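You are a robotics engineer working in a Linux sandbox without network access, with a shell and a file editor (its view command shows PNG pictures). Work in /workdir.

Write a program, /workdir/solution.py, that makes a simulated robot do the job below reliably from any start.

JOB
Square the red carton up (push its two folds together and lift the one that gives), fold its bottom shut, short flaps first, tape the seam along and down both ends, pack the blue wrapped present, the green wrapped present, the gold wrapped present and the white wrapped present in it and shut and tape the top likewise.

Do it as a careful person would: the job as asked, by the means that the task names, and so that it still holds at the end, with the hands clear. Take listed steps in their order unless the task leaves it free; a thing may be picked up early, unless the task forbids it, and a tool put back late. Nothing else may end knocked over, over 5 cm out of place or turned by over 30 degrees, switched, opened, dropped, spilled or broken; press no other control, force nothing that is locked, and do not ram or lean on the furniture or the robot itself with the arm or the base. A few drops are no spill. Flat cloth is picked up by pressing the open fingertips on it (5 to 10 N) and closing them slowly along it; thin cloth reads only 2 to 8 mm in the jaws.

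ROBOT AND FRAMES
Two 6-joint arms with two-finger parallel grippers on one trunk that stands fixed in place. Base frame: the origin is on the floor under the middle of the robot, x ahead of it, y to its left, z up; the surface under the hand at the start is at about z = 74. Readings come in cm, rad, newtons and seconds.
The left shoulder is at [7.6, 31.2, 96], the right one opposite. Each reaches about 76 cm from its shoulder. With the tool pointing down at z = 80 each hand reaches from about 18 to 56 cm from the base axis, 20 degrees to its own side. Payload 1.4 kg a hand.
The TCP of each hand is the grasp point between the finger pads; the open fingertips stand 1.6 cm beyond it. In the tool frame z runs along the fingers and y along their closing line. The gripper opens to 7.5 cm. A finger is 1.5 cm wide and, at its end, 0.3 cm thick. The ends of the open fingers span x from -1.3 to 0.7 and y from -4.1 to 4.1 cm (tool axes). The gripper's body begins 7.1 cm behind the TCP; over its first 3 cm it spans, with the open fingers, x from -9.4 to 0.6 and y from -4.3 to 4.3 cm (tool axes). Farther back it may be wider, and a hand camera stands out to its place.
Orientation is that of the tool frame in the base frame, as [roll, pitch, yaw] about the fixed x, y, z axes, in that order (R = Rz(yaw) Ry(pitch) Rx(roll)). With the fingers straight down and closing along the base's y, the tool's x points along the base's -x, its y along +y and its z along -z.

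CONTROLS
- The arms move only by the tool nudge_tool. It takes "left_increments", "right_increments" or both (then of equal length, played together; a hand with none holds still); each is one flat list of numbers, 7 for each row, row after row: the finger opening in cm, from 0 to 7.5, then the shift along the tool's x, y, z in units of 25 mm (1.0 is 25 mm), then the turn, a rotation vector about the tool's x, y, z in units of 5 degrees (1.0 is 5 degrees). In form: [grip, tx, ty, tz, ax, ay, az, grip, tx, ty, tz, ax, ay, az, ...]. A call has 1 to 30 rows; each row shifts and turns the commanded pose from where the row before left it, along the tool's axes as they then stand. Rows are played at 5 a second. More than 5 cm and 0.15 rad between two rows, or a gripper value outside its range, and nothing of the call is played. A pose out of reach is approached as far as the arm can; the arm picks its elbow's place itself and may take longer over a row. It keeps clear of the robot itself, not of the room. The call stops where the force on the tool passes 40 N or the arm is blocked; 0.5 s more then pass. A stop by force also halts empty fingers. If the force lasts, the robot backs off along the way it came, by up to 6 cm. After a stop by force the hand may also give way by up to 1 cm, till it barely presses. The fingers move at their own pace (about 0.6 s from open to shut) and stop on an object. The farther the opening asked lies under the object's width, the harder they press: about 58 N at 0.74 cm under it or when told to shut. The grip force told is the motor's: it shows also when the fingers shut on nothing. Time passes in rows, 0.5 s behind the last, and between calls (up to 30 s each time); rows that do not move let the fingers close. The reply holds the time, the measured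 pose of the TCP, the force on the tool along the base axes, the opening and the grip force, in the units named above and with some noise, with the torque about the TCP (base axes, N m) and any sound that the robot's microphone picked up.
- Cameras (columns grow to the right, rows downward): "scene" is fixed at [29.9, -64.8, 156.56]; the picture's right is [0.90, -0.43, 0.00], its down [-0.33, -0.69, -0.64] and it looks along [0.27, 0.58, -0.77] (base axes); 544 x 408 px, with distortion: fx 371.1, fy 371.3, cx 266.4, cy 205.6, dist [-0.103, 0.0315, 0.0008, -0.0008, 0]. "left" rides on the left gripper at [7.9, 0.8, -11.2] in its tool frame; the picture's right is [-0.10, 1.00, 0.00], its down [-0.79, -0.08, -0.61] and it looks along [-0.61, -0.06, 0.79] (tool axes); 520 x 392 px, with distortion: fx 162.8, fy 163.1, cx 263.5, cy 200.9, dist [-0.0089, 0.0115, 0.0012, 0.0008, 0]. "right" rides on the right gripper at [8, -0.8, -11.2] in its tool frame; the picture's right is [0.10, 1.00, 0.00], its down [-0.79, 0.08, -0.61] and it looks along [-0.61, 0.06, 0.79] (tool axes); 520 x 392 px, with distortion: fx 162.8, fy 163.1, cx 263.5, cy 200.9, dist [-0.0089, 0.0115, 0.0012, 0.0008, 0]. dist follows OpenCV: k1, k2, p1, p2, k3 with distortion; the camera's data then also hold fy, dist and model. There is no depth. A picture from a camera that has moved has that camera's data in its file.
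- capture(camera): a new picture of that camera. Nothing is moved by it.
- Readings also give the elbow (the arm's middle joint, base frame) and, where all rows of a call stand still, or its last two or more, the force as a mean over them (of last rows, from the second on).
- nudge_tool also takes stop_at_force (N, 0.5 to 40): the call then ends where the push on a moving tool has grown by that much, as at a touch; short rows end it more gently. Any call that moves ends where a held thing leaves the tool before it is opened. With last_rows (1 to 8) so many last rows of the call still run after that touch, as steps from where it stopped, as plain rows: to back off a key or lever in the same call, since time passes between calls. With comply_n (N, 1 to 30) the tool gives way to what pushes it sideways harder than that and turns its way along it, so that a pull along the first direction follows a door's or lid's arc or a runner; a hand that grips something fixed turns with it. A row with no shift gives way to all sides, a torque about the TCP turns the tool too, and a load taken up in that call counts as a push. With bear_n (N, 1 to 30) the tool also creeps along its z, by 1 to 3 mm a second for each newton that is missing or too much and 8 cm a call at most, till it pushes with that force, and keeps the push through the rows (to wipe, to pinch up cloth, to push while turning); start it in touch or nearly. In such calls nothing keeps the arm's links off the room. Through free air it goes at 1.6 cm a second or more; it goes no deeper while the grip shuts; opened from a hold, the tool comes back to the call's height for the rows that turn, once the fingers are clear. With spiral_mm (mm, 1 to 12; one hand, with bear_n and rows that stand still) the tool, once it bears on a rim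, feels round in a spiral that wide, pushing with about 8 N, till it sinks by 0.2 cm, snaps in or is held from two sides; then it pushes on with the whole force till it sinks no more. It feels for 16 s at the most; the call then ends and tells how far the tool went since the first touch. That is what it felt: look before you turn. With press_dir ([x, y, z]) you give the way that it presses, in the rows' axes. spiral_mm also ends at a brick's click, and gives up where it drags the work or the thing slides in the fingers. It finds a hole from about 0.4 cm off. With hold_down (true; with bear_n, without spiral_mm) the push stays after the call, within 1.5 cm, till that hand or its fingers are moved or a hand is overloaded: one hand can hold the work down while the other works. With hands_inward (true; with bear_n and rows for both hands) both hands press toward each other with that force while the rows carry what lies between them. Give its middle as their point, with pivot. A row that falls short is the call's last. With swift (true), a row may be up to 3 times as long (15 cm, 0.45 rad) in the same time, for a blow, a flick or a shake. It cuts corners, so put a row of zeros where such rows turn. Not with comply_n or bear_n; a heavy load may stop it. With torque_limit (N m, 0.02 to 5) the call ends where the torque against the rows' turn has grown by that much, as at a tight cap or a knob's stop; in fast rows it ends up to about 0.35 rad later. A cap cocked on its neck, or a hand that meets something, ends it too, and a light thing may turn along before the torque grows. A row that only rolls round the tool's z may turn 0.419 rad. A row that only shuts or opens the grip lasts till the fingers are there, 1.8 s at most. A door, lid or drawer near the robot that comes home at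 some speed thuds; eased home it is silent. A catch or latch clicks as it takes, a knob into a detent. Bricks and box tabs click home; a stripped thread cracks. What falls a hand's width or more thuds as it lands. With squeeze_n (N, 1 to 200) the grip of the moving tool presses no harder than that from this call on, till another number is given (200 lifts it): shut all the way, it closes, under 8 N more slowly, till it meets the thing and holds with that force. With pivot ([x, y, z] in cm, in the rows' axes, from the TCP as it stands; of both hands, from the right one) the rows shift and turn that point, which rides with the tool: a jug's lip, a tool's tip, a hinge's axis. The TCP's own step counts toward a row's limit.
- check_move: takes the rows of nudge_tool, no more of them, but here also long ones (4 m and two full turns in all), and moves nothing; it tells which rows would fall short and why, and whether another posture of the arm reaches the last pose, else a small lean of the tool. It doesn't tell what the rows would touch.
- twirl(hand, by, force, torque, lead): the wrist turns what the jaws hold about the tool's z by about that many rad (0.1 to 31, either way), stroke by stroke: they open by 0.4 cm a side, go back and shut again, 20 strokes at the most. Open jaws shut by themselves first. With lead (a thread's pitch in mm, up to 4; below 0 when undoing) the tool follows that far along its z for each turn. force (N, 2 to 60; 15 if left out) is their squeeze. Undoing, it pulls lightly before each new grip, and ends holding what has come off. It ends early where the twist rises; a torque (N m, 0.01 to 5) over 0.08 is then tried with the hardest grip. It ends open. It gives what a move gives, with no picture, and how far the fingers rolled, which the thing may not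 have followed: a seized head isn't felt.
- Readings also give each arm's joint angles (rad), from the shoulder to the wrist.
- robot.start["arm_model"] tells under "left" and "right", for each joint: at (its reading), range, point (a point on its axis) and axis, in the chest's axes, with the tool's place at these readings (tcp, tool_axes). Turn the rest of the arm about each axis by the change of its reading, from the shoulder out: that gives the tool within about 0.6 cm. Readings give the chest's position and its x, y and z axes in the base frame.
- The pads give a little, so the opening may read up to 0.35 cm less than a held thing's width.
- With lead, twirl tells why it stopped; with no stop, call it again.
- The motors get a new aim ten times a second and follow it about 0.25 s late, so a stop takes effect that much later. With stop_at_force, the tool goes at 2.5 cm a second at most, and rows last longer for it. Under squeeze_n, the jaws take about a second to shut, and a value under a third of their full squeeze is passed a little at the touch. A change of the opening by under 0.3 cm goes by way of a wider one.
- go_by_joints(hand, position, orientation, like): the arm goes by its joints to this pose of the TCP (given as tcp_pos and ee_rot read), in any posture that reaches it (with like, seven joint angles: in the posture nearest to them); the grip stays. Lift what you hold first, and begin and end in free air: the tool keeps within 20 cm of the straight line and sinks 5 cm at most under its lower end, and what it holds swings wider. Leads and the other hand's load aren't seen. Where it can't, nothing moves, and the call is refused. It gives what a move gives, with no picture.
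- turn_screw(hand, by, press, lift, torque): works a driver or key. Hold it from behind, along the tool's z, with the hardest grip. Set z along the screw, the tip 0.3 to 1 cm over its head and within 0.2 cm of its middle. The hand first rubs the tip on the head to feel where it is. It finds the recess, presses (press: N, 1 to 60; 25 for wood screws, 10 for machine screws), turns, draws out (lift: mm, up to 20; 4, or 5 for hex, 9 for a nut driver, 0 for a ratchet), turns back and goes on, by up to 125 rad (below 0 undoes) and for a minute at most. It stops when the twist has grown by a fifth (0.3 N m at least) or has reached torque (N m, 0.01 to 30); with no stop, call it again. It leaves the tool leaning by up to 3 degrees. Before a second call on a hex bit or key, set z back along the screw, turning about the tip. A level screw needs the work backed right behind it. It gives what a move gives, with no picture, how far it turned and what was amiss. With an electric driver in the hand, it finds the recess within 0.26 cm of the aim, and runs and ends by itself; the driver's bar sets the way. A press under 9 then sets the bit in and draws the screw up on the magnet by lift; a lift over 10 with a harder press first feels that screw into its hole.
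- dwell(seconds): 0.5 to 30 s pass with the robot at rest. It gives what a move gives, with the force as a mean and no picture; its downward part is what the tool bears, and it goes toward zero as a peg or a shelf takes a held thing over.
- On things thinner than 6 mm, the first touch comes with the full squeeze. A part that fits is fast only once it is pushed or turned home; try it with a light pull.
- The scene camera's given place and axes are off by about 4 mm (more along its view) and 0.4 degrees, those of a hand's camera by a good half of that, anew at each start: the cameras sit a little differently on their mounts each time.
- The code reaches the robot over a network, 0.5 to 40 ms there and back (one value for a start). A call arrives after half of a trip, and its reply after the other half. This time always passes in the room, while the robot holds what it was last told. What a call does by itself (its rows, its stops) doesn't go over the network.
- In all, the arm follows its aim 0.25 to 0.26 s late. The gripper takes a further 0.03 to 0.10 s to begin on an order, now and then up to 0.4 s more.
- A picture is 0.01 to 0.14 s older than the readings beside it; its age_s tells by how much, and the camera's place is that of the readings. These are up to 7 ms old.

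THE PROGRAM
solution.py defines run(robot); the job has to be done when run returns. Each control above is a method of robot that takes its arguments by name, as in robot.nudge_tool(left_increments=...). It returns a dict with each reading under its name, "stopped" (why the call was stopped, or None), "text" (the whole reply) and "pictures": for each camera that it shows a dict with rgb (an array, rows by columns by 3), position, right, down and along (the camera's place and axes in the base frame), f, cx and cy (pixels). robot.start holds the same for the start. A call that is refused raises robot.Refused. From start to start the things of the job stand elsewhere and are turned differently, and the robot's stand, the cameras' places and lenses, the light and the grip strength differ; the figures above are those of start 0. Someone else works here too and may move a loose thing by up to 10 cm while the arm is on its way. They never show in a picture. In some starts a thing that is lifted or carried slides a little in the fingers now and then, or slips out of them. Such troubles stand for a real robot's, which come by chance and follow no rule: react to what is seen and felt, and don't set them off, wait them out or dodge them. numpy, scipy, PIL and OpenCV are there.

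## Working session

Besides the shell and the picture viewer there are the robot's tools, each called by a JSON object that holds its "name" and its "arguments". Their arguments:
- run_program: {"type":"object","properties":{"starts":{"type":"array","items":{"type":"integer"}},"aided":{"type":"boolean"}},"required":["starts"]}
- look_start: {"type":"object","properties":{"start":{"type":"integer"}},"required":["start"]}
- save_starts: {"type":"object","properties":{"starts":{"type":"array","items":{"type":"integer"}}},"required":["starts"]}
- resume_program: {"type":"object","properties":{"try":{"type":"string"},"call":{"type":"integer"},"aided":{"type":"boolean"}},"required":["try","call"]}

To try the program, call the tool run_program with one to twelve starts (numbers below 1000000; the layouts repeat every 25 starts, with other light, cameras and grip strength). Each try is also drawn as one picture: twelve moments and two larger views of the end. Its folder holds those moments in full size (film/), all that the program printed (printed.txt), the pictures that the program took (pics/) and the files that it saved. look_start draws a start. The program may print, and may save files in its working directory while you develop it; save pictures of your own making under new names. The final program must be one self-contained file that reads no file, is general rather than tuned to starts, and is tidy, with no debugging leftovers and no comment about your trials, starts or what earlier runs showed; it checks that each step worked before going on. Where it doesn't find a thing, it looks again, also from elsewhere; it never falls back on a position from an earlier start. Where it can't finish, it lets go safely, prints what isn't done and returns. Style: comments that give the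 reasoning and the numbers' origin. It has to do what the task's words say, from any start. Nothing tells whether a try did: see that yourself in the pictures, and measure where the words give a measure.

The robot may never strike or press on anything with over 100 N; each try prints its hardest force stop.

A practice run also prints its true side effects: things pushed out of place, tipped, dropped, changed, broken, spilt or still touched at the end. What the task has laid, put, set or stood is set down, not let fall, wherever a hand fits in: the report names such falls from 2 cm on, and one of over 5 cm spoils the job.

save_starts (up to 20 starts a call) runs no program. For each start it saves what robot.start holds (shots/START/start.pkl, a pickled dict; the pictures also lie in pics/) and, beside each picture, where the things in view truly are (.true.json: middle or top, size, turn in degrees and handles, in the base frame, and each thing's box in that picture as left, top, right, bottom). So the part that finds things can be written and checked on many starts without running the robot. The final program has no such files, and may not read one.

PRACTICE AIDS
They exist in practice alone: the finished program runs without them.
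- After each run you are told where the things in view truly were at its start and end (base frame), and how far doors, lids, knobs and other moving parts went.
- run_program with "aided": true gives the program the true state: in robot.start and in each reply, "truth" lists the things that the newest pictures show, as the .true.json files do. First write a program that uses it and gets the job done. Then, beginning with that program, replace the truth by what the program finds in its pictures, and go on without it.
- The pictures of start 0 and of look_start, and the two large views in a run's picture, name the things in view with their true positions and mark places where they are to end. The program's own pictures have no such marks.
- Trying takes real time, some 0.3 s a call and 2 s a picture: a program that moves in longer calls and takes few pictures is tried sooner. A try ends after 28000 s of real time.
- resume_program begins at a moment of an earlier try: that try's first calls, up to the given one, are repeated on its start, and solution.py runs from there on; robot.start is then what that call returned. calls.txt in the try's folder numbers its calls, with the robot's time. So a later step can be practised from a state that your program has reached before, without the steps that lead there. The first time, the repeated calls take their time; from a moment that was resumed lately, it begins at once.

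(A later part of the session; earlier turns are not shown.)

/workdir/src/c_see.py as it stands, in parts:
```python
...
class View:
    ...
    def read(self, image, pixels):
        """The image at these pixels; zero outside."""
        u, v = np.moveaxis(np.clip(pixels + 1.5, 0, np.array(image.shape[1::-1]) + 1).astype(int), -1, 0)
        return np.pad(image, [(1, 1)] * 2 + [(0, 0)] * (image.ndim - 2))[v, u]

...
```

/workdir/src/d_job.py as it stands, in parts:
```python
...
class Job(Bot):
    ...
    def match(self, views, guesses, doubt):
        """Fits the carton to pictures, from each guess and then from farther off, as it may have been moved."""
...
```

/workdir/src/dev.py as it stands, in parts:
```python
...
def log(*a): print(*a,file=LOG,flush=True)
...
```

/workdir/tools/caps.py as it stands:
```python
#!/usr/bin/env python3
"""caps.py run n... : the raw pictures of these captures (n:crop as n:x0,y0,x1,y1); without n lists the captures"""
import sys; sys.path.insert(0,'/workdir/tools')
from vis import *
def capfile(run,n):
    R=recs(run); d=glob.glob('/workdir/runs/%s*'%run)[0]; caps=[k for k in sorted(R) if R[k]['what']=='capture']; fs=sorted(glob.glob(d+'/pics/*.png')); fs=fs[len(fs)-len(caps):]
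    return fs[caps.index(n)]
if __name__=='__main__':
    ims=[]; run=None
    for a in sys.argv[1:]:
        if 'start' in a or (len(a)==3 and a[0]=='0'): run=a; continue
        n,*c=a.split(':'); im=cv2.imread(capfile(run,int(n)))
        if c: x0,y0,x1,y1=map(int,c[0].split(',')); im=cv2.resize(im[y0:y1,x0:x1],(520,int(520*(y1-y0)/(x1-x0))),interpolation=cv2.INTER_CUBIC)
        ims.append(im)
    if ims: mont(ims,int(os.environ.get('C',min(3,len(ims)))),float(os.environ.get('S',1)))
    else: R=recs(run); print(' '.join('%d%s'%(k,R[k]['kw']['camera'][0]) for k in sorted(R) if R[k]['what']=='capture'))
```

View /workdir/view/a.jpg

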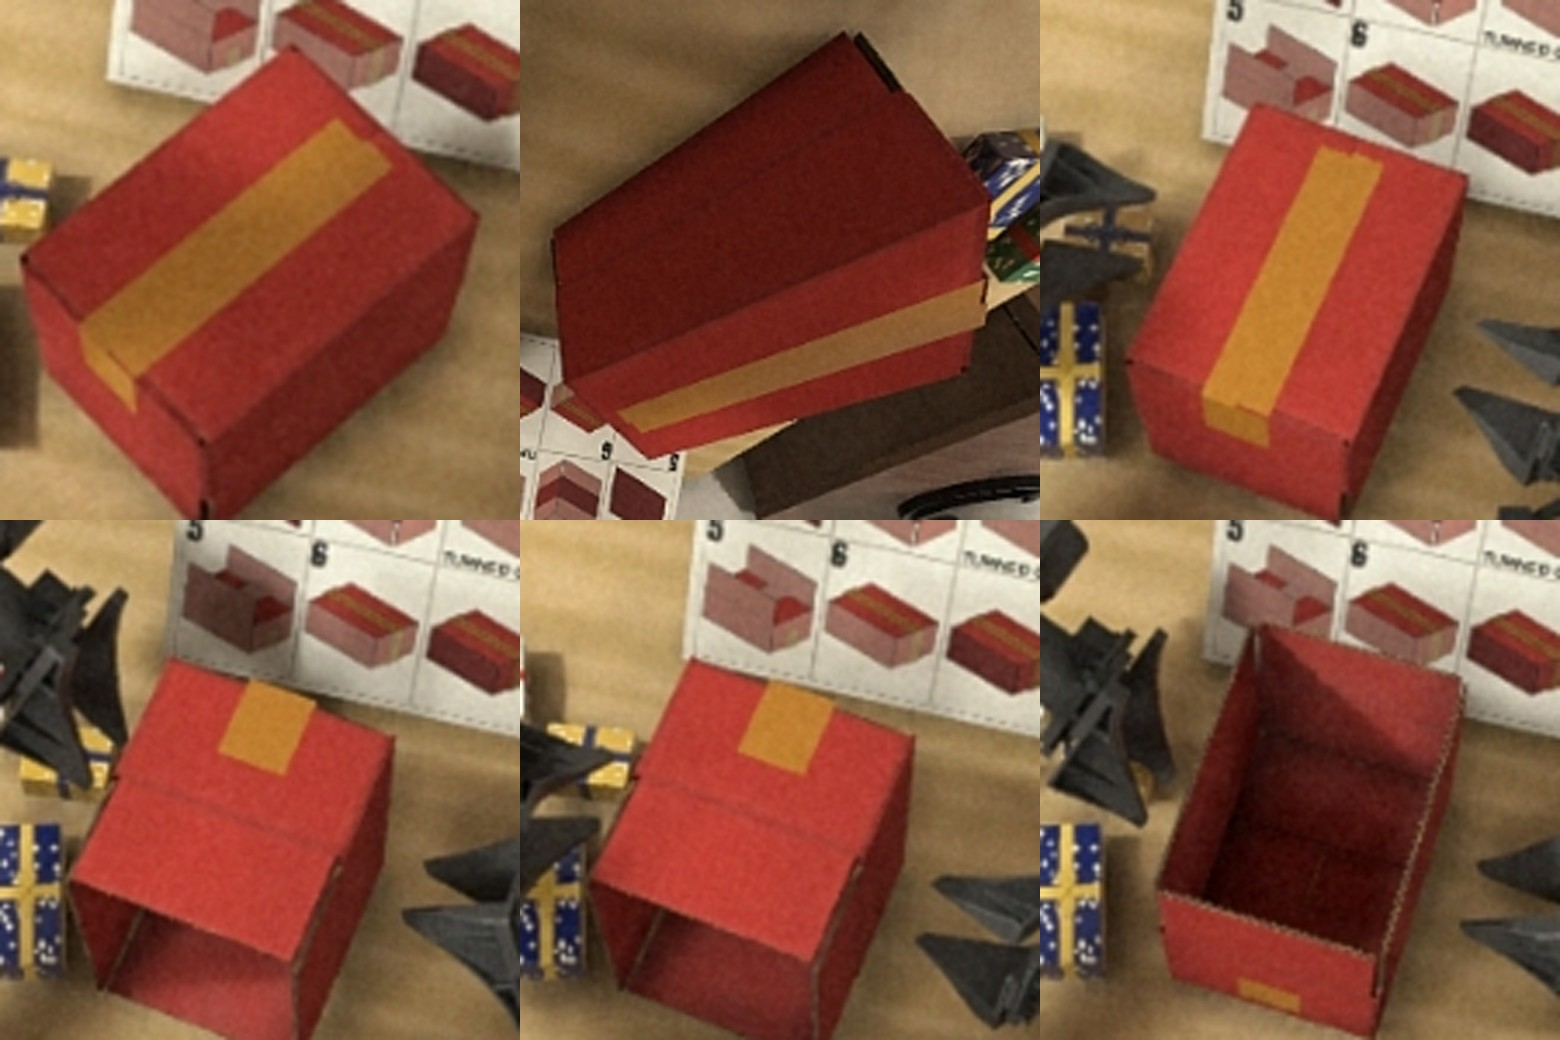

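```bash
cd /workdir && cat > /tmp/edge.py <<'E'
import re,glob,sys
import numpy as np
for d in sorted(glob.glob('/workdir/runs/%s_*'%sys.argv[1])):
    try: L=open(d+'/log.txt').read().splitlines()
    except: continue
    seqs=[];heard=''
    for l in L:
        if ' hub ' in l: seqs.append([]); heard=''
        m=re.match(r"\s*!! (\d+) \['heard: (.*?)'",l)
        if m: heard=(int(m[1]),m[2])
        m=re.match(r'(\d+) aim (\S+) (\S+) g(\d+) at (\S+) F (\S+)',l)
        if m and seqs:
            h=heard[1] if heard and heard[0]==int(m[1]) else ''
            seqs[-1].append((int(m[1]),int(m[4]),[float(v) for v in m[5].split(',')],[float(v) for v in m[6].split(',')],h))
    for k,s in enumerate(seqs):
        if len(s)<20: continue
        i=max(j for j,e in enumerate(s[:14]) if e[3][0]<-4.5)
        j=min(j for j,e in enumerate(s) if j>i and e[3][2]<-5)
        snap=[e for e in s[i+1:j+3] if 'snap' in e[4]]
        print(d[-12:],k,'wall %.1f,%.1f'%(s[i][2][0],s[i][2][2]),'pre %.1f,%.1f F%.1f'%(s[j-1][2][0],s[j-1][2][2],s[j-1][3][2]),'top %.1f,%.1f'%(s[j][2][0],s[j][2][2]),'d %.1f'%np.hypot(s[i][2][0]-s[j][2][0],s[i][2][2]-s[j][2][2]),'maxz %.1f'%max(e[2][2] for e in s[i:j+1]),'|'.join(e[4][:1] for e in s[i:j+3]),'SNAP' if snap else '')
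E
python3 /tmp/edge.py '06[36]'
```

```text
063_start112 0 wall 12.1,-1.9 pre 8.3,1.2 F-1.7 top 8.2,0.7 d 4.7 maxz 1.2 r||||||||r||r 
063_start112 1 wall 12.2,-2.0 pre 9.0,1.6 F-2.2 top 8.8,1.1 d 4.6 maxz 1.6 |r||||||||r|| 
063_start113 0 wall 11.6,-1.8 pre 8.6,1.6 F-2.2 top 8.5,1.2 d 4.3 maxz 1.6 ||||||||||s||r SNAP
063_start114 0 wall 11.6,-2.0 pre 8.6,1.6 F-2.0 top 8.5,1.1 d 4.4 maxz 1.9 |||||||||||s|| SNAP
063_start114 1 wall 12.2,-2.0 pre 9.6,1.8 F-2.2 top 9.2,1.2 d 4.4 maxz 1.8 |||||||||||r|| 
063_start115 0 wall 11.0,-2.0 pre 7.7,1.3 F-1.4 top 7.7,1.1 d 4.5 maxz 1.5 ||||||r||||r|| 
063_start115 1 wall 12.1,-2.2 pre 9.1,1.5 F-1.6 top 8.9,0.9 d 4.5 maxz 1.5 |r|||||||||r|| 
063_start116 0 wall 11.9,-1.9 pre 8.7,1.6 F-2.4 top 8.5,1.1 d 4.5 maxz 1.6 ||||||||||r|| 
063_start116 1 wall 12.3,-1.9 pre 9.3,1.7 F-2.3 top 8.9,1.3 d 4.7 maxz 1.7 |r|||||||||r|| 
063_start118 0 wall 12.2,-1.9 pre 9.1,1.6 F-2.0 top 8.7,1.0 d 4.5 maxz 1.6 |r|||||||||r||r 
063_start119 0 wall 12.2,-1.9 pre 9.4,1.7 F-2.1 top 9.1,1.2 d 4.4 maxz 1.7 ||||||||||r|| 
063_start119 1 wall 12.0,-2.0 pre 9.3,2.1 F-3.5 top 9.1,1.9 d 4.9 maxz 2.4 |||||||||||r||r| 
063_start121 0 wall 12.3,-1.7 pre 9.4,1.6 F-2.1 top 9.1,1.2 d 4.3 maxz 1.6 r|||||||||r|| 
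063_start121 1 wall 12.4,-2.0 pre 9.5,1.5 F-1.8 top 9.0,1.1 d 4.6 maxz 1.6 ||||||||||r|| 
063_start122 0 wall 11.7,-1.8 pre 9.3,2.4 F-3.1 top 9.0,2.2 d 4.8 maxz 2.7 r||||||||||||s|| SNAP
063_start122 1 wall 12.2,-1.7 pre 9.5,2.1 F-2.8 top 9.2,1.7 d 4.5 maxz 2.4 |||||||||||||r|r| 
063_start123 0 wall 12.5,-1.9 pre 9.8,1.8 F-2.5 top 9.5,1.3 d 4.4 maxz 1.9 ||||||||||r|r| 
063_start123 1 wall 12.5,-1.8 pre 9.6,1.8 F-3.1 top 9.1,1.3 d 4.6 maxz 1.8 |r|||||||||r||r 
066_start124 0 wall 12.2,-1.8 pre 9.4,1.7 F-2.4 top 9.1,1.1 d 4.2 maxz 1.7 |r|||||||||r|| 
066_start125 0 wall 11.6,-1.9 pre 8.5,1.5 F-2.0 top 8.5,1.0 d 4.2 maxz 1.5 ||||||||||r|| 
066_start125 1 wall 12.1,-2.1 pre 9.1,1.9 F-2.7 top 9.0,1.5 d 4.8 maxz 2.1 |||||||||||||r| 
066_start125 2 wall 12.1,-1.7 pre 9.1,1.7 F-2.2 top 9.1,1.5 d 4.4 maxz 1.7 ||||||||||r|| 
066_start126 0 wall 12.1,-1.9 pre 8.9,1.4 F-1.8 top 8.6,0.9 d 4.5 maxz 1.5 r||||||||||r|| 
066_start126 1 wall 12.3,-2.1 pre 9.2,1.5 F-1.3 top 8.9,1.0 d 4.6 maxz 1.6 |r|||||||||r|| 
066_start127 0 wall 12.2,-2.0 pre 9.0,1.5 F-1.6 top 9.0,1.0 d 4.4 maxz 1.5 |||||||||||r|| 
066_start127 1 wall 12.3,-2.1 pre 9.3,1.5 F-1.8 top 9.2,1.1 d 4.5 maxz 1.5 ||||||||||r|| 
066_start128 1 wall 11.8,-2.0 pre 8.6,1.0 F-1.0 top 8.5,0.7 d 4.3 maxz 1.0 |||||||||r|| 
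066_start128 2 wall 12.4,-2.2 pre 9.5,1.1 F-0.5 top 9.3,0.6 d 4.2 maxz 1.1 r|||||||||r|r| 
066_start129 0 wall 12.1,-2.0 pre 9.1,1.2 F-1.1 top 8.8,0.7 d 4.3 maxz 1.2 |r||||||||r||r 
066_start130 0 wall 11.4,-1.9 pre 7.7,1.0 F-1.1 top 7.6,0.6 d 4.5 maxz 1.0 ||||||||s|| SNAP
066_start131 0 wall 11.7,-2.0 pre 8.6,1.6 F-1.6 top 8.4,1.1 d 4.5 maxz 1.6 ||||||||||r|| 
066_start131 1 wall 11.8,-2.1 pre 9.5,2.1 F-2.9 top 9.0,1.9 d 4.9 maxz 2.5 r||||||||||||r||r| 
066_start131 2 wall 12.0,-1.8 pre 9.4,1.8 F-2.9 top 9.3,1.7 d 4.4 maxz 1.9 |||||||||||r|r| 
066_start132 0 wall 11.8,-2.0 pre 8.7,1.7 F-2.7 top 8.5,1.3 d 4.7 maxz 1.7 ||||||||||s|| SNAP
066_start132 1 wall 12.2,-2.1 pre 9.2,1.8 F-3.1 top 9.1,1.4 d 4.7 maxz 1.9 |||||||||||r|| 
066_start133 0 wall 12.5,-2.2 pre 9.7,1.6 F-2.1 top 9.5,1.2 d 4.5 maxz 1.6 ||||||||||r||r 
066_start133 1 wall 12.2,-2.3 pre 9.5,1.8 F-2.6 top 9.2,1.7 d 5.0 maxz 2.0 r||||||||||||r|| 
066_start134 1 wall 12.2,-1.6 pre 9.7,2.2 F-2.1 top 8.8,1.8 d 4.8 maxz 2.4 ||||||||||||r||r 
066_start134 2 wall 12.5,-2.4 pre 8.8,0.9 F-5.0 top 7.1,1.0 d 6.4 maxz 1.5 |||||||||||r|r|r||r 
066_start135 0 wall 12.0,-1.9 pre 8.3,1.2 F-1.8 top 8.4,0.8 d 4.5 maxz 1.2 |r||||||||r||r 
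066_start135 1 wall 12.3,-1.8 pre 8.7,1.3 F-1.9 top 8.7,0.8 d 4.4 maxz 1.3 r|||||||||r||r 
```

```bash
cd /workdir && grep -n -A62 'hub' runs/066_start133/log.txt | tail -52 | cut -c1-80;  sed -n 157,185p runs/066_start132/log.txt | cut -c1-80
```

```text
349-519 aim 12.6 -5.0 g74 at 13.0,-0.2,-5.3 F -1.8,0.2,0.5 T h-0.1 c-0.4 C 0.1,0
350-520 aim 13.0 -5.0 g74 at 12.7,-0.2,-5.3 F -3.4,1.4,-0.8 T h-0.1 c-0.4 C 0.1,
351-521 aim 12.7 -5.0 g74 at 12.4,-0.2,-5.4 F -5.1,1.9,-1.2 T h-0.1 c-0.4 C 0.1,
352-   !! 522 ['heard: rip']
353-522 aim 12.4 -3.8 g74 at 12.3,-0.2,-4.9 F -5.9,0.9,0.7 T h0.3 c-0.2 C 0.1,0.
354-   !! 523 ['heard: snap, rip']
355-523 aim 12.3 -2.6 g74 at 12.2,0.0,-3.5 F -6.0,0.8,0.6 T h0.4 c-0.1 C 0.1,0.2
356-   !! 524 ['heard: rip']
357-524 aim 12.2 -1.4 g74 at 12.2,0.1,-2.3 F -6.3,0.1,1.4 T h0.4 c0.1 C 0.1,0.2,
358-525 aim 12.2 -1.0 g74 at 12.5,0.1,-1.8 F -3.5,-0.1,1.7 T h0.4 c0.1 C 0.1,0.2
359-526 aim 12.5 -0.4 g74 at 12.5,0.2,-1.0 F -2.8,0.4,1.2 T h0.5 c0.1 C 0.1,0.2,
360-527 aim 12.5 0.0 g74 at 12.5,0.2,-0.7 F -2.9,0.2,1.2 T h0.5 c0.1 C 0.1,0.2,-
361-528 aim 12.5 0.4 g74 at 12.6,0.0,-0.2 F -2.8,0.4,1.0 T h0.3 c0.1 C 0.1,0.2,-
362-529 aim 12.5 0.8 g74 at 12.5,0.1,0.3 F -2.8,0.5,0.9 T h0.3 c0.1 C 0.1,0.2,-0
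363-530 aim 12.5 1.2 g74 at 12.3,-0.0,0.8 F -2.5,0.7,0.5 T h0.2 c-0.1 C 0.1,0.2,
364-531 aim 12.5 1.6 g74 at 12.0,0.0,1.1 F -2.1,0.9,0.3 T h0.2 c-0.0 C 0.1,0.2,-
365-532 aim 12.5 2.0 g74 at 11.8,-0.0,1.4 F -2.0,1.0,0.2 T h0.3 c-0.1 C 0.1,0.2,
366-533 aim 12.5 2.4 g74 at 11.5,-0.1,1.7 F -1.8,0.9,0.2 T h0.2 c-0.1 C 0.1,0.2,
367-534 aim 12.5 2.8 g74 at 11.2,-0.0,2.0 F -1.6,0.8,0.3 T h0.3 c0.0 C 0.1,0.2,-
368-535 aim 10.3 1.4 g74 at 9.5,0.8,1.8 F -0.2,1.0,-2.6 T h0.5 c0.5 C 0.1,0.2,-0
369-   !! 536 ['heard: rip']
370-536 aim 10.3 1.8 g74 at 9.2,0.2,1.7 F -0.4,-0.0,-6.1 T h0.3 c0.2 C 0.1,0.2,-
371-537 aim 9.0 1.7 g74 at 8.6,0.0,1.6 F -0.6,0.0,-6.0 T h-0.2 c-0.2 C 0.1,0.2,-
372-538 aim 7.5 1.6 g74 at 7.4,-0.2,1.6 F -0.8,-0.1,-5.9 T h-0.3 c-0.4 C 0.1,0.2
373-   !! 539 ['heard: rip']
374-539 aim 6.0 1.6 g74 at 5.9,0.0,1.6 F -0.8,0.2,-6.2 T h-0.1 c-0.2 C 0.1,0.2,-
375-   pick hold_aside left 1.00 [ -5. -80.  46.]
376-   !! 544 ['heard: rip']
377-544 aim 3.5 1.6 g66 at 3.1,-0.1,1.6 F -0.2,1.3,-7.3 T h-0.1 c-0.2 C 0.1,0.2,
378-   !! 545 ['heard: rip']
379-545 aim 1.0 1.6 g62 at 0.7,0.0,1.6 F -0.3,0.9,-7.0 T h0.0 c-0.1 C 0.1,0.2,-0
380-   !! 546 ['heard: rip']
381-546 aim -1.5 1.6 g57 at -1.8,0.1,1.6 F 0.1,1.3,-7.6 T h-0.0 c-0.1 C 0.1,0.2,
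382-   !! 547 ['heard: rip']
383-547 aim -4.0 1.6 g53 at -4.5,0.1,1.6 F 1.1,2.5,-9.2 T h-0.0 c-0.1 C 0.1,0.2,
384-   !! 548 ['heard: rip']
385-548 aim -6.5 1.6 g48 at -7.1,0.0,1.5 F 2.2,3.2,-9.7 T h-0.2 c-0.3 C 0.1,0.2,
386-   !! 549 ['heard: rip']
387-549 aim -9.0 1.5 g44 at -9.6,-0.0,1.5 F 2.8,3.6,-9.5 T h-0.1 c-0.2 C 0.1,0.2
388-   !! 550 ['heard: rip']
389-550 aim -9.8 1.5 g42 at -10.1,-0.1,1.5 F 3.2,3.4,-6.0 T h-0.1 c-0.2 C 0.1,0.
390-551 aim -10.3 1.5 g42 at -10.4,-0.1,1.5 F 2.7,2.8,-5.8 T h-0.0 c-0.3 C 0.1,0
391-552 aim -10.8 1.5 g42 at -10.8,-0.1,1.5 F 1.8,2.0,-5.0 T h0.0 c-0.1 C 0.1,0.
392-553 aim -11.3 1.5 g42 at -11.4,-0.0,1.5 F 2.0,2.2,-5.2 T h-0.0 c-0.2 C 0.1,0
393-554 aim -11.8 1.5 g42 at -12.8,-0.5,-0.2 F 2.6,2.3,-2.7 T h-0.1 c-0.3 C 0.1,
394-555 aim -12.6 -1.7 g42 at -12.6,0.0,-2.0 F 3.5,2.1,-1.1 T h0.4 c0.2 C 0.1,0.
395-557 aim -12.6 -1.9 g42 at -12.4,-0.1,-2.1 F 5.8,2.3,-2.4 T h0.3 c0.1 C 0.1,0
396-   !! 558 ['heard: rip']
397-558 aim -12.6 -1.9 g42 at -12.3,-0.2,-2.1 F 7.0,2.3,-2.3 T h0.3 c0.1 C 0.1,0
398-559 aim -12.6 -2.8 g42 at -12.3,-0.2,-3.0 F 7.7,3.0,-2.9 T h0.3 c0.1 C 0.1,0
399-   !! 560 ['heard: rip']
400-560 aim -12.6 -3.7 g42 at -12.3,-0.2,-4.0 F 8.0,3.5,-3.3 T h0.4 c0.1 C 0.1,0
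   !! 212 ['heard: rip']
212 aim -9.0 1.3 g44 at -9.5,-0.1,1.3 F 1.3,2.3,-7.8 T h-0.5 c-0.5 C -0.1,0.4,0.
   !! 213 ['heard: rip']
213 aim -9.8 1.3 g42 at -9.9,-0.2,1.3 F 2.2,2.8,-4.9 T h-0.3 c-0.5 C -0.1,0.4,0.
214 aim -10.3 1.3 g42 at -10.3,-0.1,1.3 F 1.9,2.5,-4.9 T h-0.2 c-0.4 C -0.1,0.4,
215 aim -10.8 1.3 g42 at -10.7,-0.0,1.3 F 1.6,2.1,-4.9 T h-0.1 c-0.3 C -0.1,0.4,
216 aim -11.3 1.3 g42 at -11.2,-0.1,1.3 F 1.2,1.6,-4.3 T h-0.2 c-0.3 C -0.1,0.4,
217 aim -11.8 1.3 g42 at -12.7,0.1,0.2 F 2.2,1.8,-3.1 T h0.0 c-0.1 C -0.1,0.4,0.
218 aim -12.3 1.3 g42 at -13.3,-0.0,-0.0 F 1.8,1.4,-2.3 T h-0.2 c-0.2 C -0.1,0.4
219 aim -12.6 -1.7 g42 at -12.7,-0.1,-1.6 F 4.6,3.5,-3.1 T h-0.1 c-0.2 C -0.1,0.
   !! 221 ['heard: rip']
221 aim -12.7 -1.9 g42 at -12.4,-0.2,-1.9 F 6.3,3.2,-3.6 T h-0.1 c-0.3 C -0.1,0.
222 aim -12.7 -1.9 g42 at -12.3,-0.2,-1.8 F 7.7,3.4,-3.5 T h-0.0 c-0.2 C -0.1,0.
223 aim -12.7 -2.8 g42 at -12.4,-0.1,-2.7 F 8.0,3.8,-3.8 T h0.1 c-0.1 C -0.1,0.4
224 aim -12.7 -3.7 g42 at -12.4,-0.1,-3.6 F 8.2,4.1,-4.1 T h0.1 c-0.1 C -0.1,0.4
   !! 225 ['heard: rip']
225 aim -12.7 -4.6 g42 at -12.4,0.1,-4.5 F 8.5,4.2,-4.4 T h0.2 c0.1 C -0.1,0.4,0
226 aim -12.7 -5.4 g42 at -12.4,0.1,-5.2 F 8.6,4.2,-4.7 T h0.2 c-0.0 C -0.1,0.4,
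227 aim -12.7 -5.4 g46 at -12.5,0.3,-5.3 F 4.3,2.0,-2.5 T h0.2 c0.1 C -0.1,0.4,0
   !! 228 ['heard: snap']
228 aim -12.7 -5.4 g50 at -12.5,0.2,-5.2 F 3.7,1.5,-2.3 T h-0.0 c-0.1 C -0.1,0.4
229 aim -15.7 -5.0 g50 at -16.2,0.4,-5.1 F 0.8,0.3,-1.1 T h-0.2 c-0.1 C -0.1,0.4
230 aim -16.7 5.0 g50 at -17.2,0.2,5.0 F 0.9,0.5,-1.1 T h-0.3 c-0.2 C -0.1,0.4,0
243 see 40.8,-13.1,87.0/-36 r91 f90,90,90,90 q0.77 l -0.3,1.0,-0.7,3.0,3.4,-0.8 
   tape along the seam 54 56
   tape down the end 5 5
== turn2a 243 t454
   pick turn_over left 1.00 [30. 30. 18. -1.]
   pick turn_over right 1.00 [90. 24. 24.  1.]
```

```bash
cd /workdir && awk '/== tape2/{f=1} f' runs/066_start125/log.txt | grep -v '^   pick' | awk '/!!/{h=$0; sub(/.*heard: /,"",h); next} {print $0, (h?"<"h:""); h=""}' | sed -n '5,62p' | cut -c1-130; cat src/dev.py | sed -n 1,200p | grep -n -A14 'def roller_truth'; grep -n 'ROLL\b\|ROLLER\|HANDLE\|GUN_HALF' src/c_see.py | head
```

```text
557 see 43.4,-13.1,79.2/-34 r89 f53,85,52,85 q0.74 l 0.1,-0.4,0.3,-1.5,-0.7,2.8 T 42.8,-13.1,79.2/147 r91 bt53 ft53 lt88 rt88  
558 flatten -7.4,0.1,5.8 0.4,-1.2,-1.5 T 42.8,-13.1,79.2/147 r91 bt53 ft53 lt88 rt88 
559 flatten -7.5,0.1,3.8 0.6,-1.0,-2.8 T 42.8,-13.1,79.2/147 r91 bt54 ft56 lt88 rt88 
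560 flatten -7.7,0.0,2.2 0.6,-0.2,-6.8 T 42.8,-13.1,79.2/147 r91 bt72 ft67 lt89 rt89 
561 flatten -7.8,0.1,0.4 0.1,-0.2,-11.9 T 42.8,-13.1,79.2/147 r91 bt90 ft87 lt90 rt90 
562 flatten -7.9,0.4,0.2 0.2,-0.9,-16.6 T 42.8,-13.1,79.2/147 r91 bt90 ft87 lt90 rt90 
564 see 43.4,-12.8,79.2/-34 r89 f90,90,90,90 q0.85 l 0.1,-0.8,0.4,-2.0,-1.3,2.7 T 42.8,-13.1,79.2/147 r91 bt90 ft87 lt90 rt90  
565 aim 14.8 2.0 g74 at 14.5,-0.4,1.9 F 0.5,1.1,-0.3 T h-0.4 c0.2 C -0.4,-0.6,-0.0 
566 aim 14.8 -5.0 g74 at 14.7,-0.2,-4.8 F 0.7,2.1,-1.6 T h-0.2 c0.4 C -0.4,-0.6,-0.0 
567 aim 12.6 -5.0 g74 at 12.7,-0.3,-5.4 F -1.2,1.1,-0.5 T h-0.2 c0.3 C -0.4,-0.6,-0.0 <rip']
568 aim 12.7 -5.0 g74 at 12.4,-0.2,-5.4 F -2.8,1.6,-0.9 T h-0.2 c0.3 C -0.4,-0.6,-0.0 
569 aim 12.4 -5.0 g74 at 12.2,-0.2,-5.4 F -4.7,2.3,-1.3 T h-0.2 c0.3 C -0.4,-0.6,-0.0 
570 aim 12.2 -3.8 g74 at 12.1,-0.2,-4.6 F -5.3,1.6,-0.3 T h0.1 c0.4 C -0.4,-0.6,-0.0 <snap, rip']
571 aim 12.1 -2.6 g74 at 12.1,0.2,-3.3 F -5.4,1.0,-0.1 T h0.4 c0.7 C -0.4,-0.6,-0.0 
572 aim 12.1 -1.4 g74 at 12.1,0.1,-2.1 F -5.5,0.9,0.0 T h0.3 c0.7 C -0.4,-0.6,-0.0 
573 aim 12.1 -1.0 g74 at 12.4,0.2,-1.7 F -2.9,0.2,0.6 T h0.3 c0.8 C -0.4,-0.6,-0.0 
574 aim 12.4 -0.4 g74 at 12.5,0.3,-0.9 F -2.1,0.3,0.3 T h0.3 c0.8 C -0.4,-0.6,-0.0 
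575 aim 12.4 0.0 g74 at 12.5,0.1,-0.6 F -2.2,0.1,0.5 T h0.2 c0.7 C -0.4,-0.6,-0.0 
576 aim 12.4 0.4 g74 at 12.5,0.1,-0.1 F -2.2,0.3,0.5 T h0.2 c0.7 C -0.4,-0.6,-0.0 
577 aim 12.4 0.8 g74 at 12.3,0.1,0.4 F -2.0,0.4,0.0 T h0.0 c0.6 C -0.4,-0.6,-0.0 
578 aim 12.4 1.2 g74 at 12.1,0.1,0.8 F -1.8,0.4,-0.0 T h0.1 c0.7 C -0.4,-0.6,-0.0 
579 aim 12.4 1.6 g74 at 11.7,0.1,1.1 F -1.6,-0.2,0.2 T h0.0 c0.7 C -0.4,-0.6,-0.0 
580 aim 12.4 2.0 g74 at 11.5,0.2,1.5 F -1.6,-0.6,0.6 T h0.1 c0.7 C -0.4,-0.6,-0.0 
581 aim 12.4 2.4 g74 at 11.2,0.2,1.8 F -1.4,-0.9,0.8 T h0.0 c0.7 C -0.4,-0.6,-0.0 
582 aim 12.4 2.8 g74 at 10.4,0.1,2.1 F -0.8,-1.0,0.6 T h0.0 c0.8 C -0.4,-0.6,-0.0 
583 aim 10.2 1.4 g74 at 9.1,0.4,1.9 F 0.4,0.8,-2.7 T h-0.1 c0.8 C -0.4,-0.6,-0.0 
584 aim 10.2 1.9 g74 at 9.0,-0.0,1.5 F -0.0,-1.3,-5.2 T h-0.1 c0.7 C -0.4,-0.6,-0.0 
585 aim 9.0 1.5 g74 at 8.5,-0.2,1.5 F -0.1,-0.1,-6.1 T h-0.5 c0.3 C -0.4,-0.6,-0.0 <rip']
586 aim 7.5 1.5 g74 at 7.5,-0.3,1.5 F -0.5,0.1,-5.8 T h-0.4 c0.3 C -0.4,-0.6,-0.0 
587 aim 6.0 1.5 g74 at 6.0,-0.1,1.5 F -0.4,0.3,-6.1 T h-0.2 c0.4 C -0.4,-0.6,-0.0 <rip']
592 aim 3.5 1.5 g66 at 3.3,-0.1,1.5 F 0.1,1.2,-7.1 T h-0.2 c0.5 C -0.4,-0.6,-0.0 <rip']
593 aim 1.0 1.5 g62 at 1.0,0.0,1.5 F -0.2,0.4,-6.2 T h-0.1 c0.5 C -0.4,-0.6,-0.0 <rip']
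594 aim -1.5 1.5 g57 at -1.6,0.0,1.5 F 0.3,0.8,-6.7 T h-0.1 c0.5 C -0.4,-0.6,-0.0 <rip']
595 aim -4.0 1.5 g53 at -4.4,-0.0,1.4 F 1.3,2.5,-8.1 T h-0.1 c0.5 C -0.4,-0.6,-0.0 <rip']
596 aim -6.5 1.4 g48 at -6.9,0.0,1.4 F 1.8,2.8,-8.3 T h-0.2 c0.5 C -0.4,-0.6,-0.0 <rip']
597 aim -9.0 1.4 g44 at -9.2,0.1,1.3 F 0.1,0.8,-5.9 T h-0.3 c0.4 C -0.4,-0.6,-0.0 <rip']
598 aim -9.8 1.3 g42 at -9.8,0.0,1.4 F 1.0,1.2,-2.9 T h-0.2 c0.5 C -0.4,-0.6,-0.0 
599 aim -10.3 1.3 g42 at -10.3,-0.0,1.4 F 0.9,1.1,-3.0 T h-0.2 c0.4 C -0.4,-0.6,-0.0 
600 aim -10.8 1.3 g42 at -10.6,-0.1,1.4 F 0.1,0.3,-2.4 T h-0.4 c0.3 C -0.4,-0.6,-0.0 
601 aim -11.3 1.3 g42 at -11.0,-0.1,1.4 F -0.3,-0.1,-2.3 T h-0.2 c0.4 C -0.4,-0.6,-0.0 
602 aim -11.8 1.3 g42 at -12.3,0.1,0.8 F 1.7,1.5,-2.7 T h-0.2 c0.6 C -0.4,-0.6,-0.0 
603 aim -12.3 1.3 g42 at -13.0,-0.4,0.2 F 1.5,1.6,-1.4 T h-0.3 c0.3 C -0.4,-0.6,-0.0 
604 aim -12.8 1.3 g42 at -13.3,-0.5,-0.2 F 0.3,0.3,0.3 T h-0.3 c0.4 C -0.4,-0.6,-0.0 
605 aim -12.6 -1.7 g42 at -12.8,0.6,-1.8 F 3.8,2.2,-1.3 T h0.4 c1.1 C -0.4,-0.6,-0.0 
607 aim -12.8 -1.9 g42 at -12.8,0.2,-2.1 F 3.4,-0.6,0.5 T h-0.0 c0.7 C -0.4,-0.6,-0.0 
608 aim -12.8 -1.9 g42 at -12.7,0.0,-2.1 F 4.4,-1.0,0.8 T h-0.2 c0.6 C -0.4,-0.6,-0.0 
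609 aim -12.8 -2.8 g42 at -12.7,-0.1,-3.0 F 5.7,0.5,-0.4 T h-0.3 c0.5 C -0.4,-0.6,-0.0 
610 aim -12.8 -3.7 g42 at -12.8,-0.1,-3.9 F 5.8,1.0,-0.4 T h-0.2 c0.6 C -0.4,-0.6,-0.0 
611 aim -12.8 -4.6 g42 at -12.8,-0.1,-4.7 F 6.5,1.8,-1.2 T h-0.2 c0.6 C -0.4,-0.6,-0.0 
612 aim -12.8 -5.4 g42 at -12.8,-0.0,-5.5 F 7.2,2.4,-2.0 T h-0.2 c0.6 C -0.4,-0.6,-0.0 
613 aim -12.8 -5.4 g46 at -12.8,0.4,-5.4 F 3.7,0.8,-0.8 T h-0.1 c0.7 C -0.4,-0.6,-0.0 
614 aim -12.8 -5.4 g50 at -12.9,0.4,-5.2 F 3.0,-0.2,0.1 T h-0.1 c0.7 C -0.4,-0.6,-0.0 <snap']
615 aim -15.8 -5.0 g50 at -16.0,-0.1,-5.1 F 0.1,-0.2,0.6 T h-0.5 c0.3 C -0.4,-0.6,-0.0 
616 aim -16.8 5.0 g50 at -17.0,0.2,4.9 F -0.5,-1.5,1.2 T h-0.3 c0.6 C -0.4,-0.6,-0.0 
629 see 43.4,-13.1,79.2/-33 r89 f90,90,90,90 q0.81 l 0.3,-0.3,0.2,-1.5,-2.3,3.0 r 0.3,0.5,-0.0,0.2,-1.4,2.2 T 42.8,-13.1,79.2/147 
   tape along the seam 58 61 
   tape down the end 0 5 
629 RETRY the tape does not run down the end ['tape1888', 'check_tape1864'] T 42.8,-13.1,79.2/147 r- bt90 ft90 lt90 rt90 
87:def roller_truth(b):
88-    T=truth(b,'blue tape gun'); C=true_centre(b)
89-    if not T or C is None: return ''
90-    F=rot(Z,b.carton.yaw); return 'T h%.1f c%.1f C %s'%(((T[0]['handles'][0]-C)@F)[1],((T[0]['centre']-C)@F)[1],f1((C-b.carton.centre)@F))
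256:ROLL, ROLLER, GUN_HALF = np.array([12.4, 2.45, 0]), np.array([23.4, -3.3, 0]), 2.9
257:HANDLE, HUB = np.array([6, 1.05, 1.0]), 3.65
280:    top, mirror = 2 * GUN_HALF * Z, np.array([1, up, 1])
281:    handle = patch(Z * (GUN_HALF + HANDLE[2] - .6 * (up < 0)) + X * up, X * HANDLE[0] * (.8 + .2 * up), Y * HANDLE[1], 'steel', 1)
282:    middle = patch(ROLL + top, 2.6 * X, 2.6 * Y, 'steel', 1) if up > 0 else patch(top + 11 * X - .4 * Y, 5 * X, 2.6 * Y, 'white', 1.4)
283:    rim = [(ROLL + top + 4.6 * az(a)) * mirror for a in (range(0, 360, 20) if up > 0 else range(30, 151, 10))]
```

```bash
cd /workdir && python3 tools/caps.py 066_start132 687:60,40,300,230 686:200,150,340,280 && python3 - <<'E'
import cv2
im=cv2.imread('/workdir/view/a.jpg'); print(im.shape)
E
```

```text
(482, 1040, 3)
```

View /workdir/view/a.jpg

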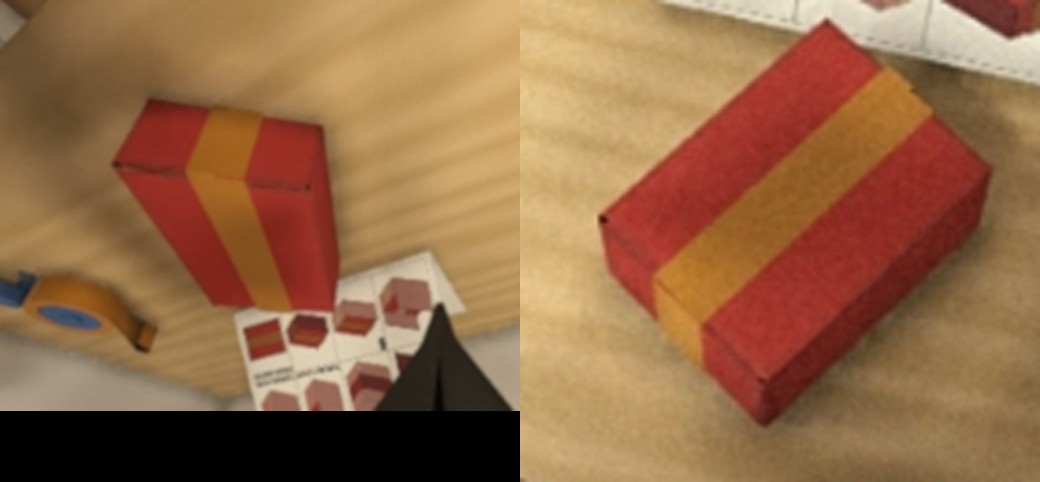

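```bash
cd /workdir && cat > /tmp/edge2.py <<'E'
import re,glob,sys
import numpy as np
for d in sorted(glob.glob('/workdir/runs/%s_*'%sys.argv[1])):
    try: L=open(d+'/log.txt').read().splitlines()
    except: continue
    seqs=[];heard=''
    for l in L:
        if ' hub ' in l: seqs.append([]); heard=''
        m=re.match(r"\s*!! (\d+) \['heard: (.*?)'",l)
        if m: heard=(int(m[1]),m[2])
        m=re.match(r'(\d+) aim (\S+) (\S+) g(\d+) at (\S+) F (\S+)(?: T h(\S+) c(\S+))?',l)
        if m and seqs:
            h=heard[1] if heard and heard[0]==int(m[1]) else ''
            seqs[-1].append((int(m[1]),int(m[4]),[float(v) for v in m[5].split(',')],[float(v) for v in m[6].split(',')],h,float(m[2]),float(m[3]),(float(m[7]),float(m[8])) if m[7] else None))
    for k,s in enumerate(seqs):
        if len(s)<30: continue
        w=[e for e in s if e[5]<-11 and e[6]<-1.8 and e[1]==42 and e[5]>-14.5]
        t=[e for e in s if e[5]==-9.0][0]
        print(d[-12:],k,'far %.1f near %.1f sum %.1f top %.1f'%(s[6][2][0],w[-1][2][0],s[6][2][0]-w[-1][2][0],t[2][2]),'hc far',s[6][7],'near',w[-1][7],' '.join('%.1f%s'%(e[3][0],''.join(x[0] for x in e[4].split(', ') if x)) for e in w))
E
python3 /tmp/edge2.py '06[36]' | cut -c5-
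```

```text
start112 0 far 12.2 near -12.1 sum 24.3 top 0.9 hc far (0.4, 0.5) near (0.6, 0.7) 6.8r 7.7 7.9r 7.8 7.6r 7.8
start112 1 far 12.2 near -12.4 sum 24.6 top 1.1 hc far (0.3, 0.3) near (0.4, 0.4) 5.9 7.4r 7.9 8.2 8.7r 8.3sr
start113 0 far 11.9 near -12.2 sum 24.1 top 1.1 hc far (-0.3, -0.3) near (0.1, 0.1) 4.1r 5.8 5.3 5.3 5.0r 5.2
start114 0 far 11.8 near -12.1 sum 23.9 top 1.1 hc far (0.6, 0.4) near (0.7, 0.6) 3.4r 4.5 5.4 5.8 5.6r 5.6
start114 1 far 12.2 near -12.4 sum 24.6 top 1.2 hc far (-0.1, -0.3) near (-0.1, -0.2) 5.0r 6.6 6.5 6.4r 6.9 6.8sr
start115 0 far 11.3 near -12.2 sum 23.5 top 1.0 hc far (0.2, -0.0) near (0.7, 0.6) 4.2r 5.6 5.4r 5.2 5.1r 5.3
start115 1 far 12.0 near -12.2 sum 24.2 top 0.8 hc far (-0.4, -0.2) near (-0.1, 0.3) 4.2r 5.4 5.7r 6.0 5.9r 5.9sr
start116 0 far 12.0 near -12.2 sum 24.2 top 1.0 hc far (-0.3, -0.5) near (0.2, 0.0) 4.8r 6.1 6.4r 6.7 6.7r 6.7
start116 1 far 12.3 near -12.2 sum 24.5 top 1.2 hc far (-0.3, -0.4) near (-0.0, -0.1) 5.0r 6.0 6.2r 6.6 7.0r 6.7sr
start118 0 far 12.3 near -11.7 sum 24.0 top 1.0 hc far (0.4, 0.5) near (0.7, 0.9) 6.6r 7.6 6.8 6.8r 7.2 6.6
start119 0 far 12.2 near -12.1 sum 24.3 top 1.2 hc far (-0.3, -0.4) near (-0.3, -0.3) 4.0r 5.1 5.1 5.1 5.1r 5.0
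start119 1 far 12.0 near -12.8 sum 24.8 top 1.8 hc far (-0.8, -0.2) near (-0.8, -0.1) 4.8 6.6r 7.4 7.7r 7.3sr
start121 0 far 12.3 near -12.0 sum 24.3 top 1.2 hc far (0.4, 0.2) near (0.6, 0.6) 6.3 7.5r 7.6 7.5r 7.2 7.1
start121 1 far 12.4 near -12.0 sum 24.4 top 1.1 hc far (0.3, 0.1) near (0.1, 0.2) 5.8r 6.9 5.5 5.9 5.9r 6.2sr
start122 0 far 11.8 near -12.8 sum 24.6 top 1.8 hc far (-0.2, -0.1) near (-0.2, 0.1) 3.9 5.9r 6.4 6.7r 6.4 6.4
start122 1 far 12.2 near -12.6 sum 24.8 top 1.5 hc far (-0.3, -0.2) near (-0.3, -0.2) 4.0r 5.6 5.8 6.1r 6.4sr
start123 0 far 12.5 near -12.1 sum 24.6 top 1.3 hc far (0.1, 0.1) near (0.5, 0.6) 5.0r 6.4 6.6 6.9r 6.5 6.6
start123 1 far 12.5 near -11.9 sum 24.4 top 1.3 hc far (1.1, 0.8) near (0.9, 0.8) 3.8r 5.1 5.1 5.1 5.1r 4.8sr
start124 0 far 12.3 near -12.3 sum 24.6 top 1.1 hc far (0.0, -0.1) near (0.6, 0.5) 5.3r 6.4 6.1 6.1 6.1r 6.2
start125 0 far 11.8 near -12.5 sum 24.3 top 0.9 hc far (0.3, 0.2) near (0.3, 0.4) 4.6r 5.8 6.4 6.8 6.5r 6.4
start125 1 far 12.1 near -12.8 sum 24.9 top 1.3 hc far (0.4, 0.7) near (-0.2, 0.6) 3.4 4.4 5.7 5.8 6.5 7.2
start125 2 far 12.1 near -12.8 sum 24.9 top 1.3 hc far (0.4, 0.2) near (-0.0, 0.0) 4.7 6.0r 6.2 6.7 6.8r 7.1sr
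start126 0 far 12.1 near -12.3 sum 24.4 top 1.0 hc far (0.1, 0.1) near (0.1, 0.2) 3.8r 5.3 5.5 5.7 5.9r 5.8
start126 1 far 12.3 near -12.3 sum 24.6 top 1.0 hc far (0.1, 0.0) near (-0.2, -0.1) 3.2r 4.2 4.2 4.2 4.4r 4.6sr
start127 0 far 12.2 near -12.1 sum 24.3 top 1.1 hc far (-0.3, -0.4) near (0.0, 0.0) 5.2r 7.0 6.5 6.5 6.2r 6.0
start127 1 far 12.3 near -12.2 sum 24.5 top 1.1 hc far (-1.0, -1.0) near (-0.7, -0.5) 3.2r 4.3 5.0r 4.2 3.8r 3.5sr
start128 1 far 12.0 near -11.7 sum 23.7 top 0.8 hc far (-0.7, -0.8) near (-0.4, -0.2) 2.0r 3.1 3.7r 3.7 3.9r 3.8
start128 2 far 12.4 near -11.8 sum 24.2 top 0.8 hc far (-1.2, -1.3) near (-0.9, -0.7) 3.3r 2.8 2.7r 3.0 2.7r 2.5sr
start129 0 far 12.2 near -11.8 sum 24.0 top 0.8 hc far (-0.2, 0.3) near (-0.0, 0.6) 3.4r 4.9 4.7 4.7 4.8r 4.2
start130 0 far 11.7 near -12.1 sum 23.8 top 0.6 hc far (0.7, 0.5) near (0.5, 0.6) 5.1r 6.1 6.2r 5.6 5.9r 5.7
start131 0 far 11.9 near -12.2 sum 24.1 top 1.0 hc far (0.4, 0.2) near (0.5, 0.5) 4.8r 5.3 5.0 5.1 5.2r 5.2
start131 1 far 11.8 near -12.9 sum 24.7 top 1.6 hc far (0.3, 0.1) near (0.2, 0.2) 4.5 5.8sr
start131 2 far 12.0 near -12.7 sum 24.7 top 1.4 hc far (0.2, -0.0) near (0.3, 0.4) 3.0r 4.3 4.4 4.1r 4.1 3.6sr
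start132 0 far 11.9 near -12.4 sum 24.3 top 1.3 hc far (-0.3, -0.5) near (0.2, -0.0) 6.3r 7.7 8.0 8.2 8.5r 8.6
start132 1 far 12.2 near -12.4 sum 24.6 top 1.3 hc far (-0.7, -0.9) near (-0.5, -0.5) 7.2 8.8r 8.9 9.8r 10.0 10.1sr
start133 0 far 12.5 near -11.8 sum 24.3 top 1.2 hc far (-0.2, -0.3) near (-0.0, -0.1) 3.8r 4.5 4.9 4.8r 4.9 4.5
start133 1 far 12.2 near -12.4 sum 24.6 top 1.5 hc far (0.4, -0.1) near (0.5, 0.3) 5.8 7.0r 7.7 8.0r 8.3sr
start134 1 far 12.2 near -12.9 sum 25.1 top 1.8 hc far (0.5, 0.7) near (0.4, 0.7) 3.4r 5.1 5.8 6.1r 6.1 6.6
start134 2 far 12.4 near -12.2 sum 24.6 top 1.2 hc far None near None 2.1r 3.7 3.7 4.6r 4.3sr
start135 0 far 12.1 near -11.8 sum 23.9 top 0.9 hc far (-0.1, -0.2) near (0.1, 0.1) 6.4r 7.4 7.1r 7.6 7.3r 7.5
start135 1 far 12.3 near -11.9 sum 24.2 top 0.8 hc far (-0.2, -0.2) near (0.2, 0.2) 5.1r 7.1 6.9r 6.7 6.7r 6.4
```

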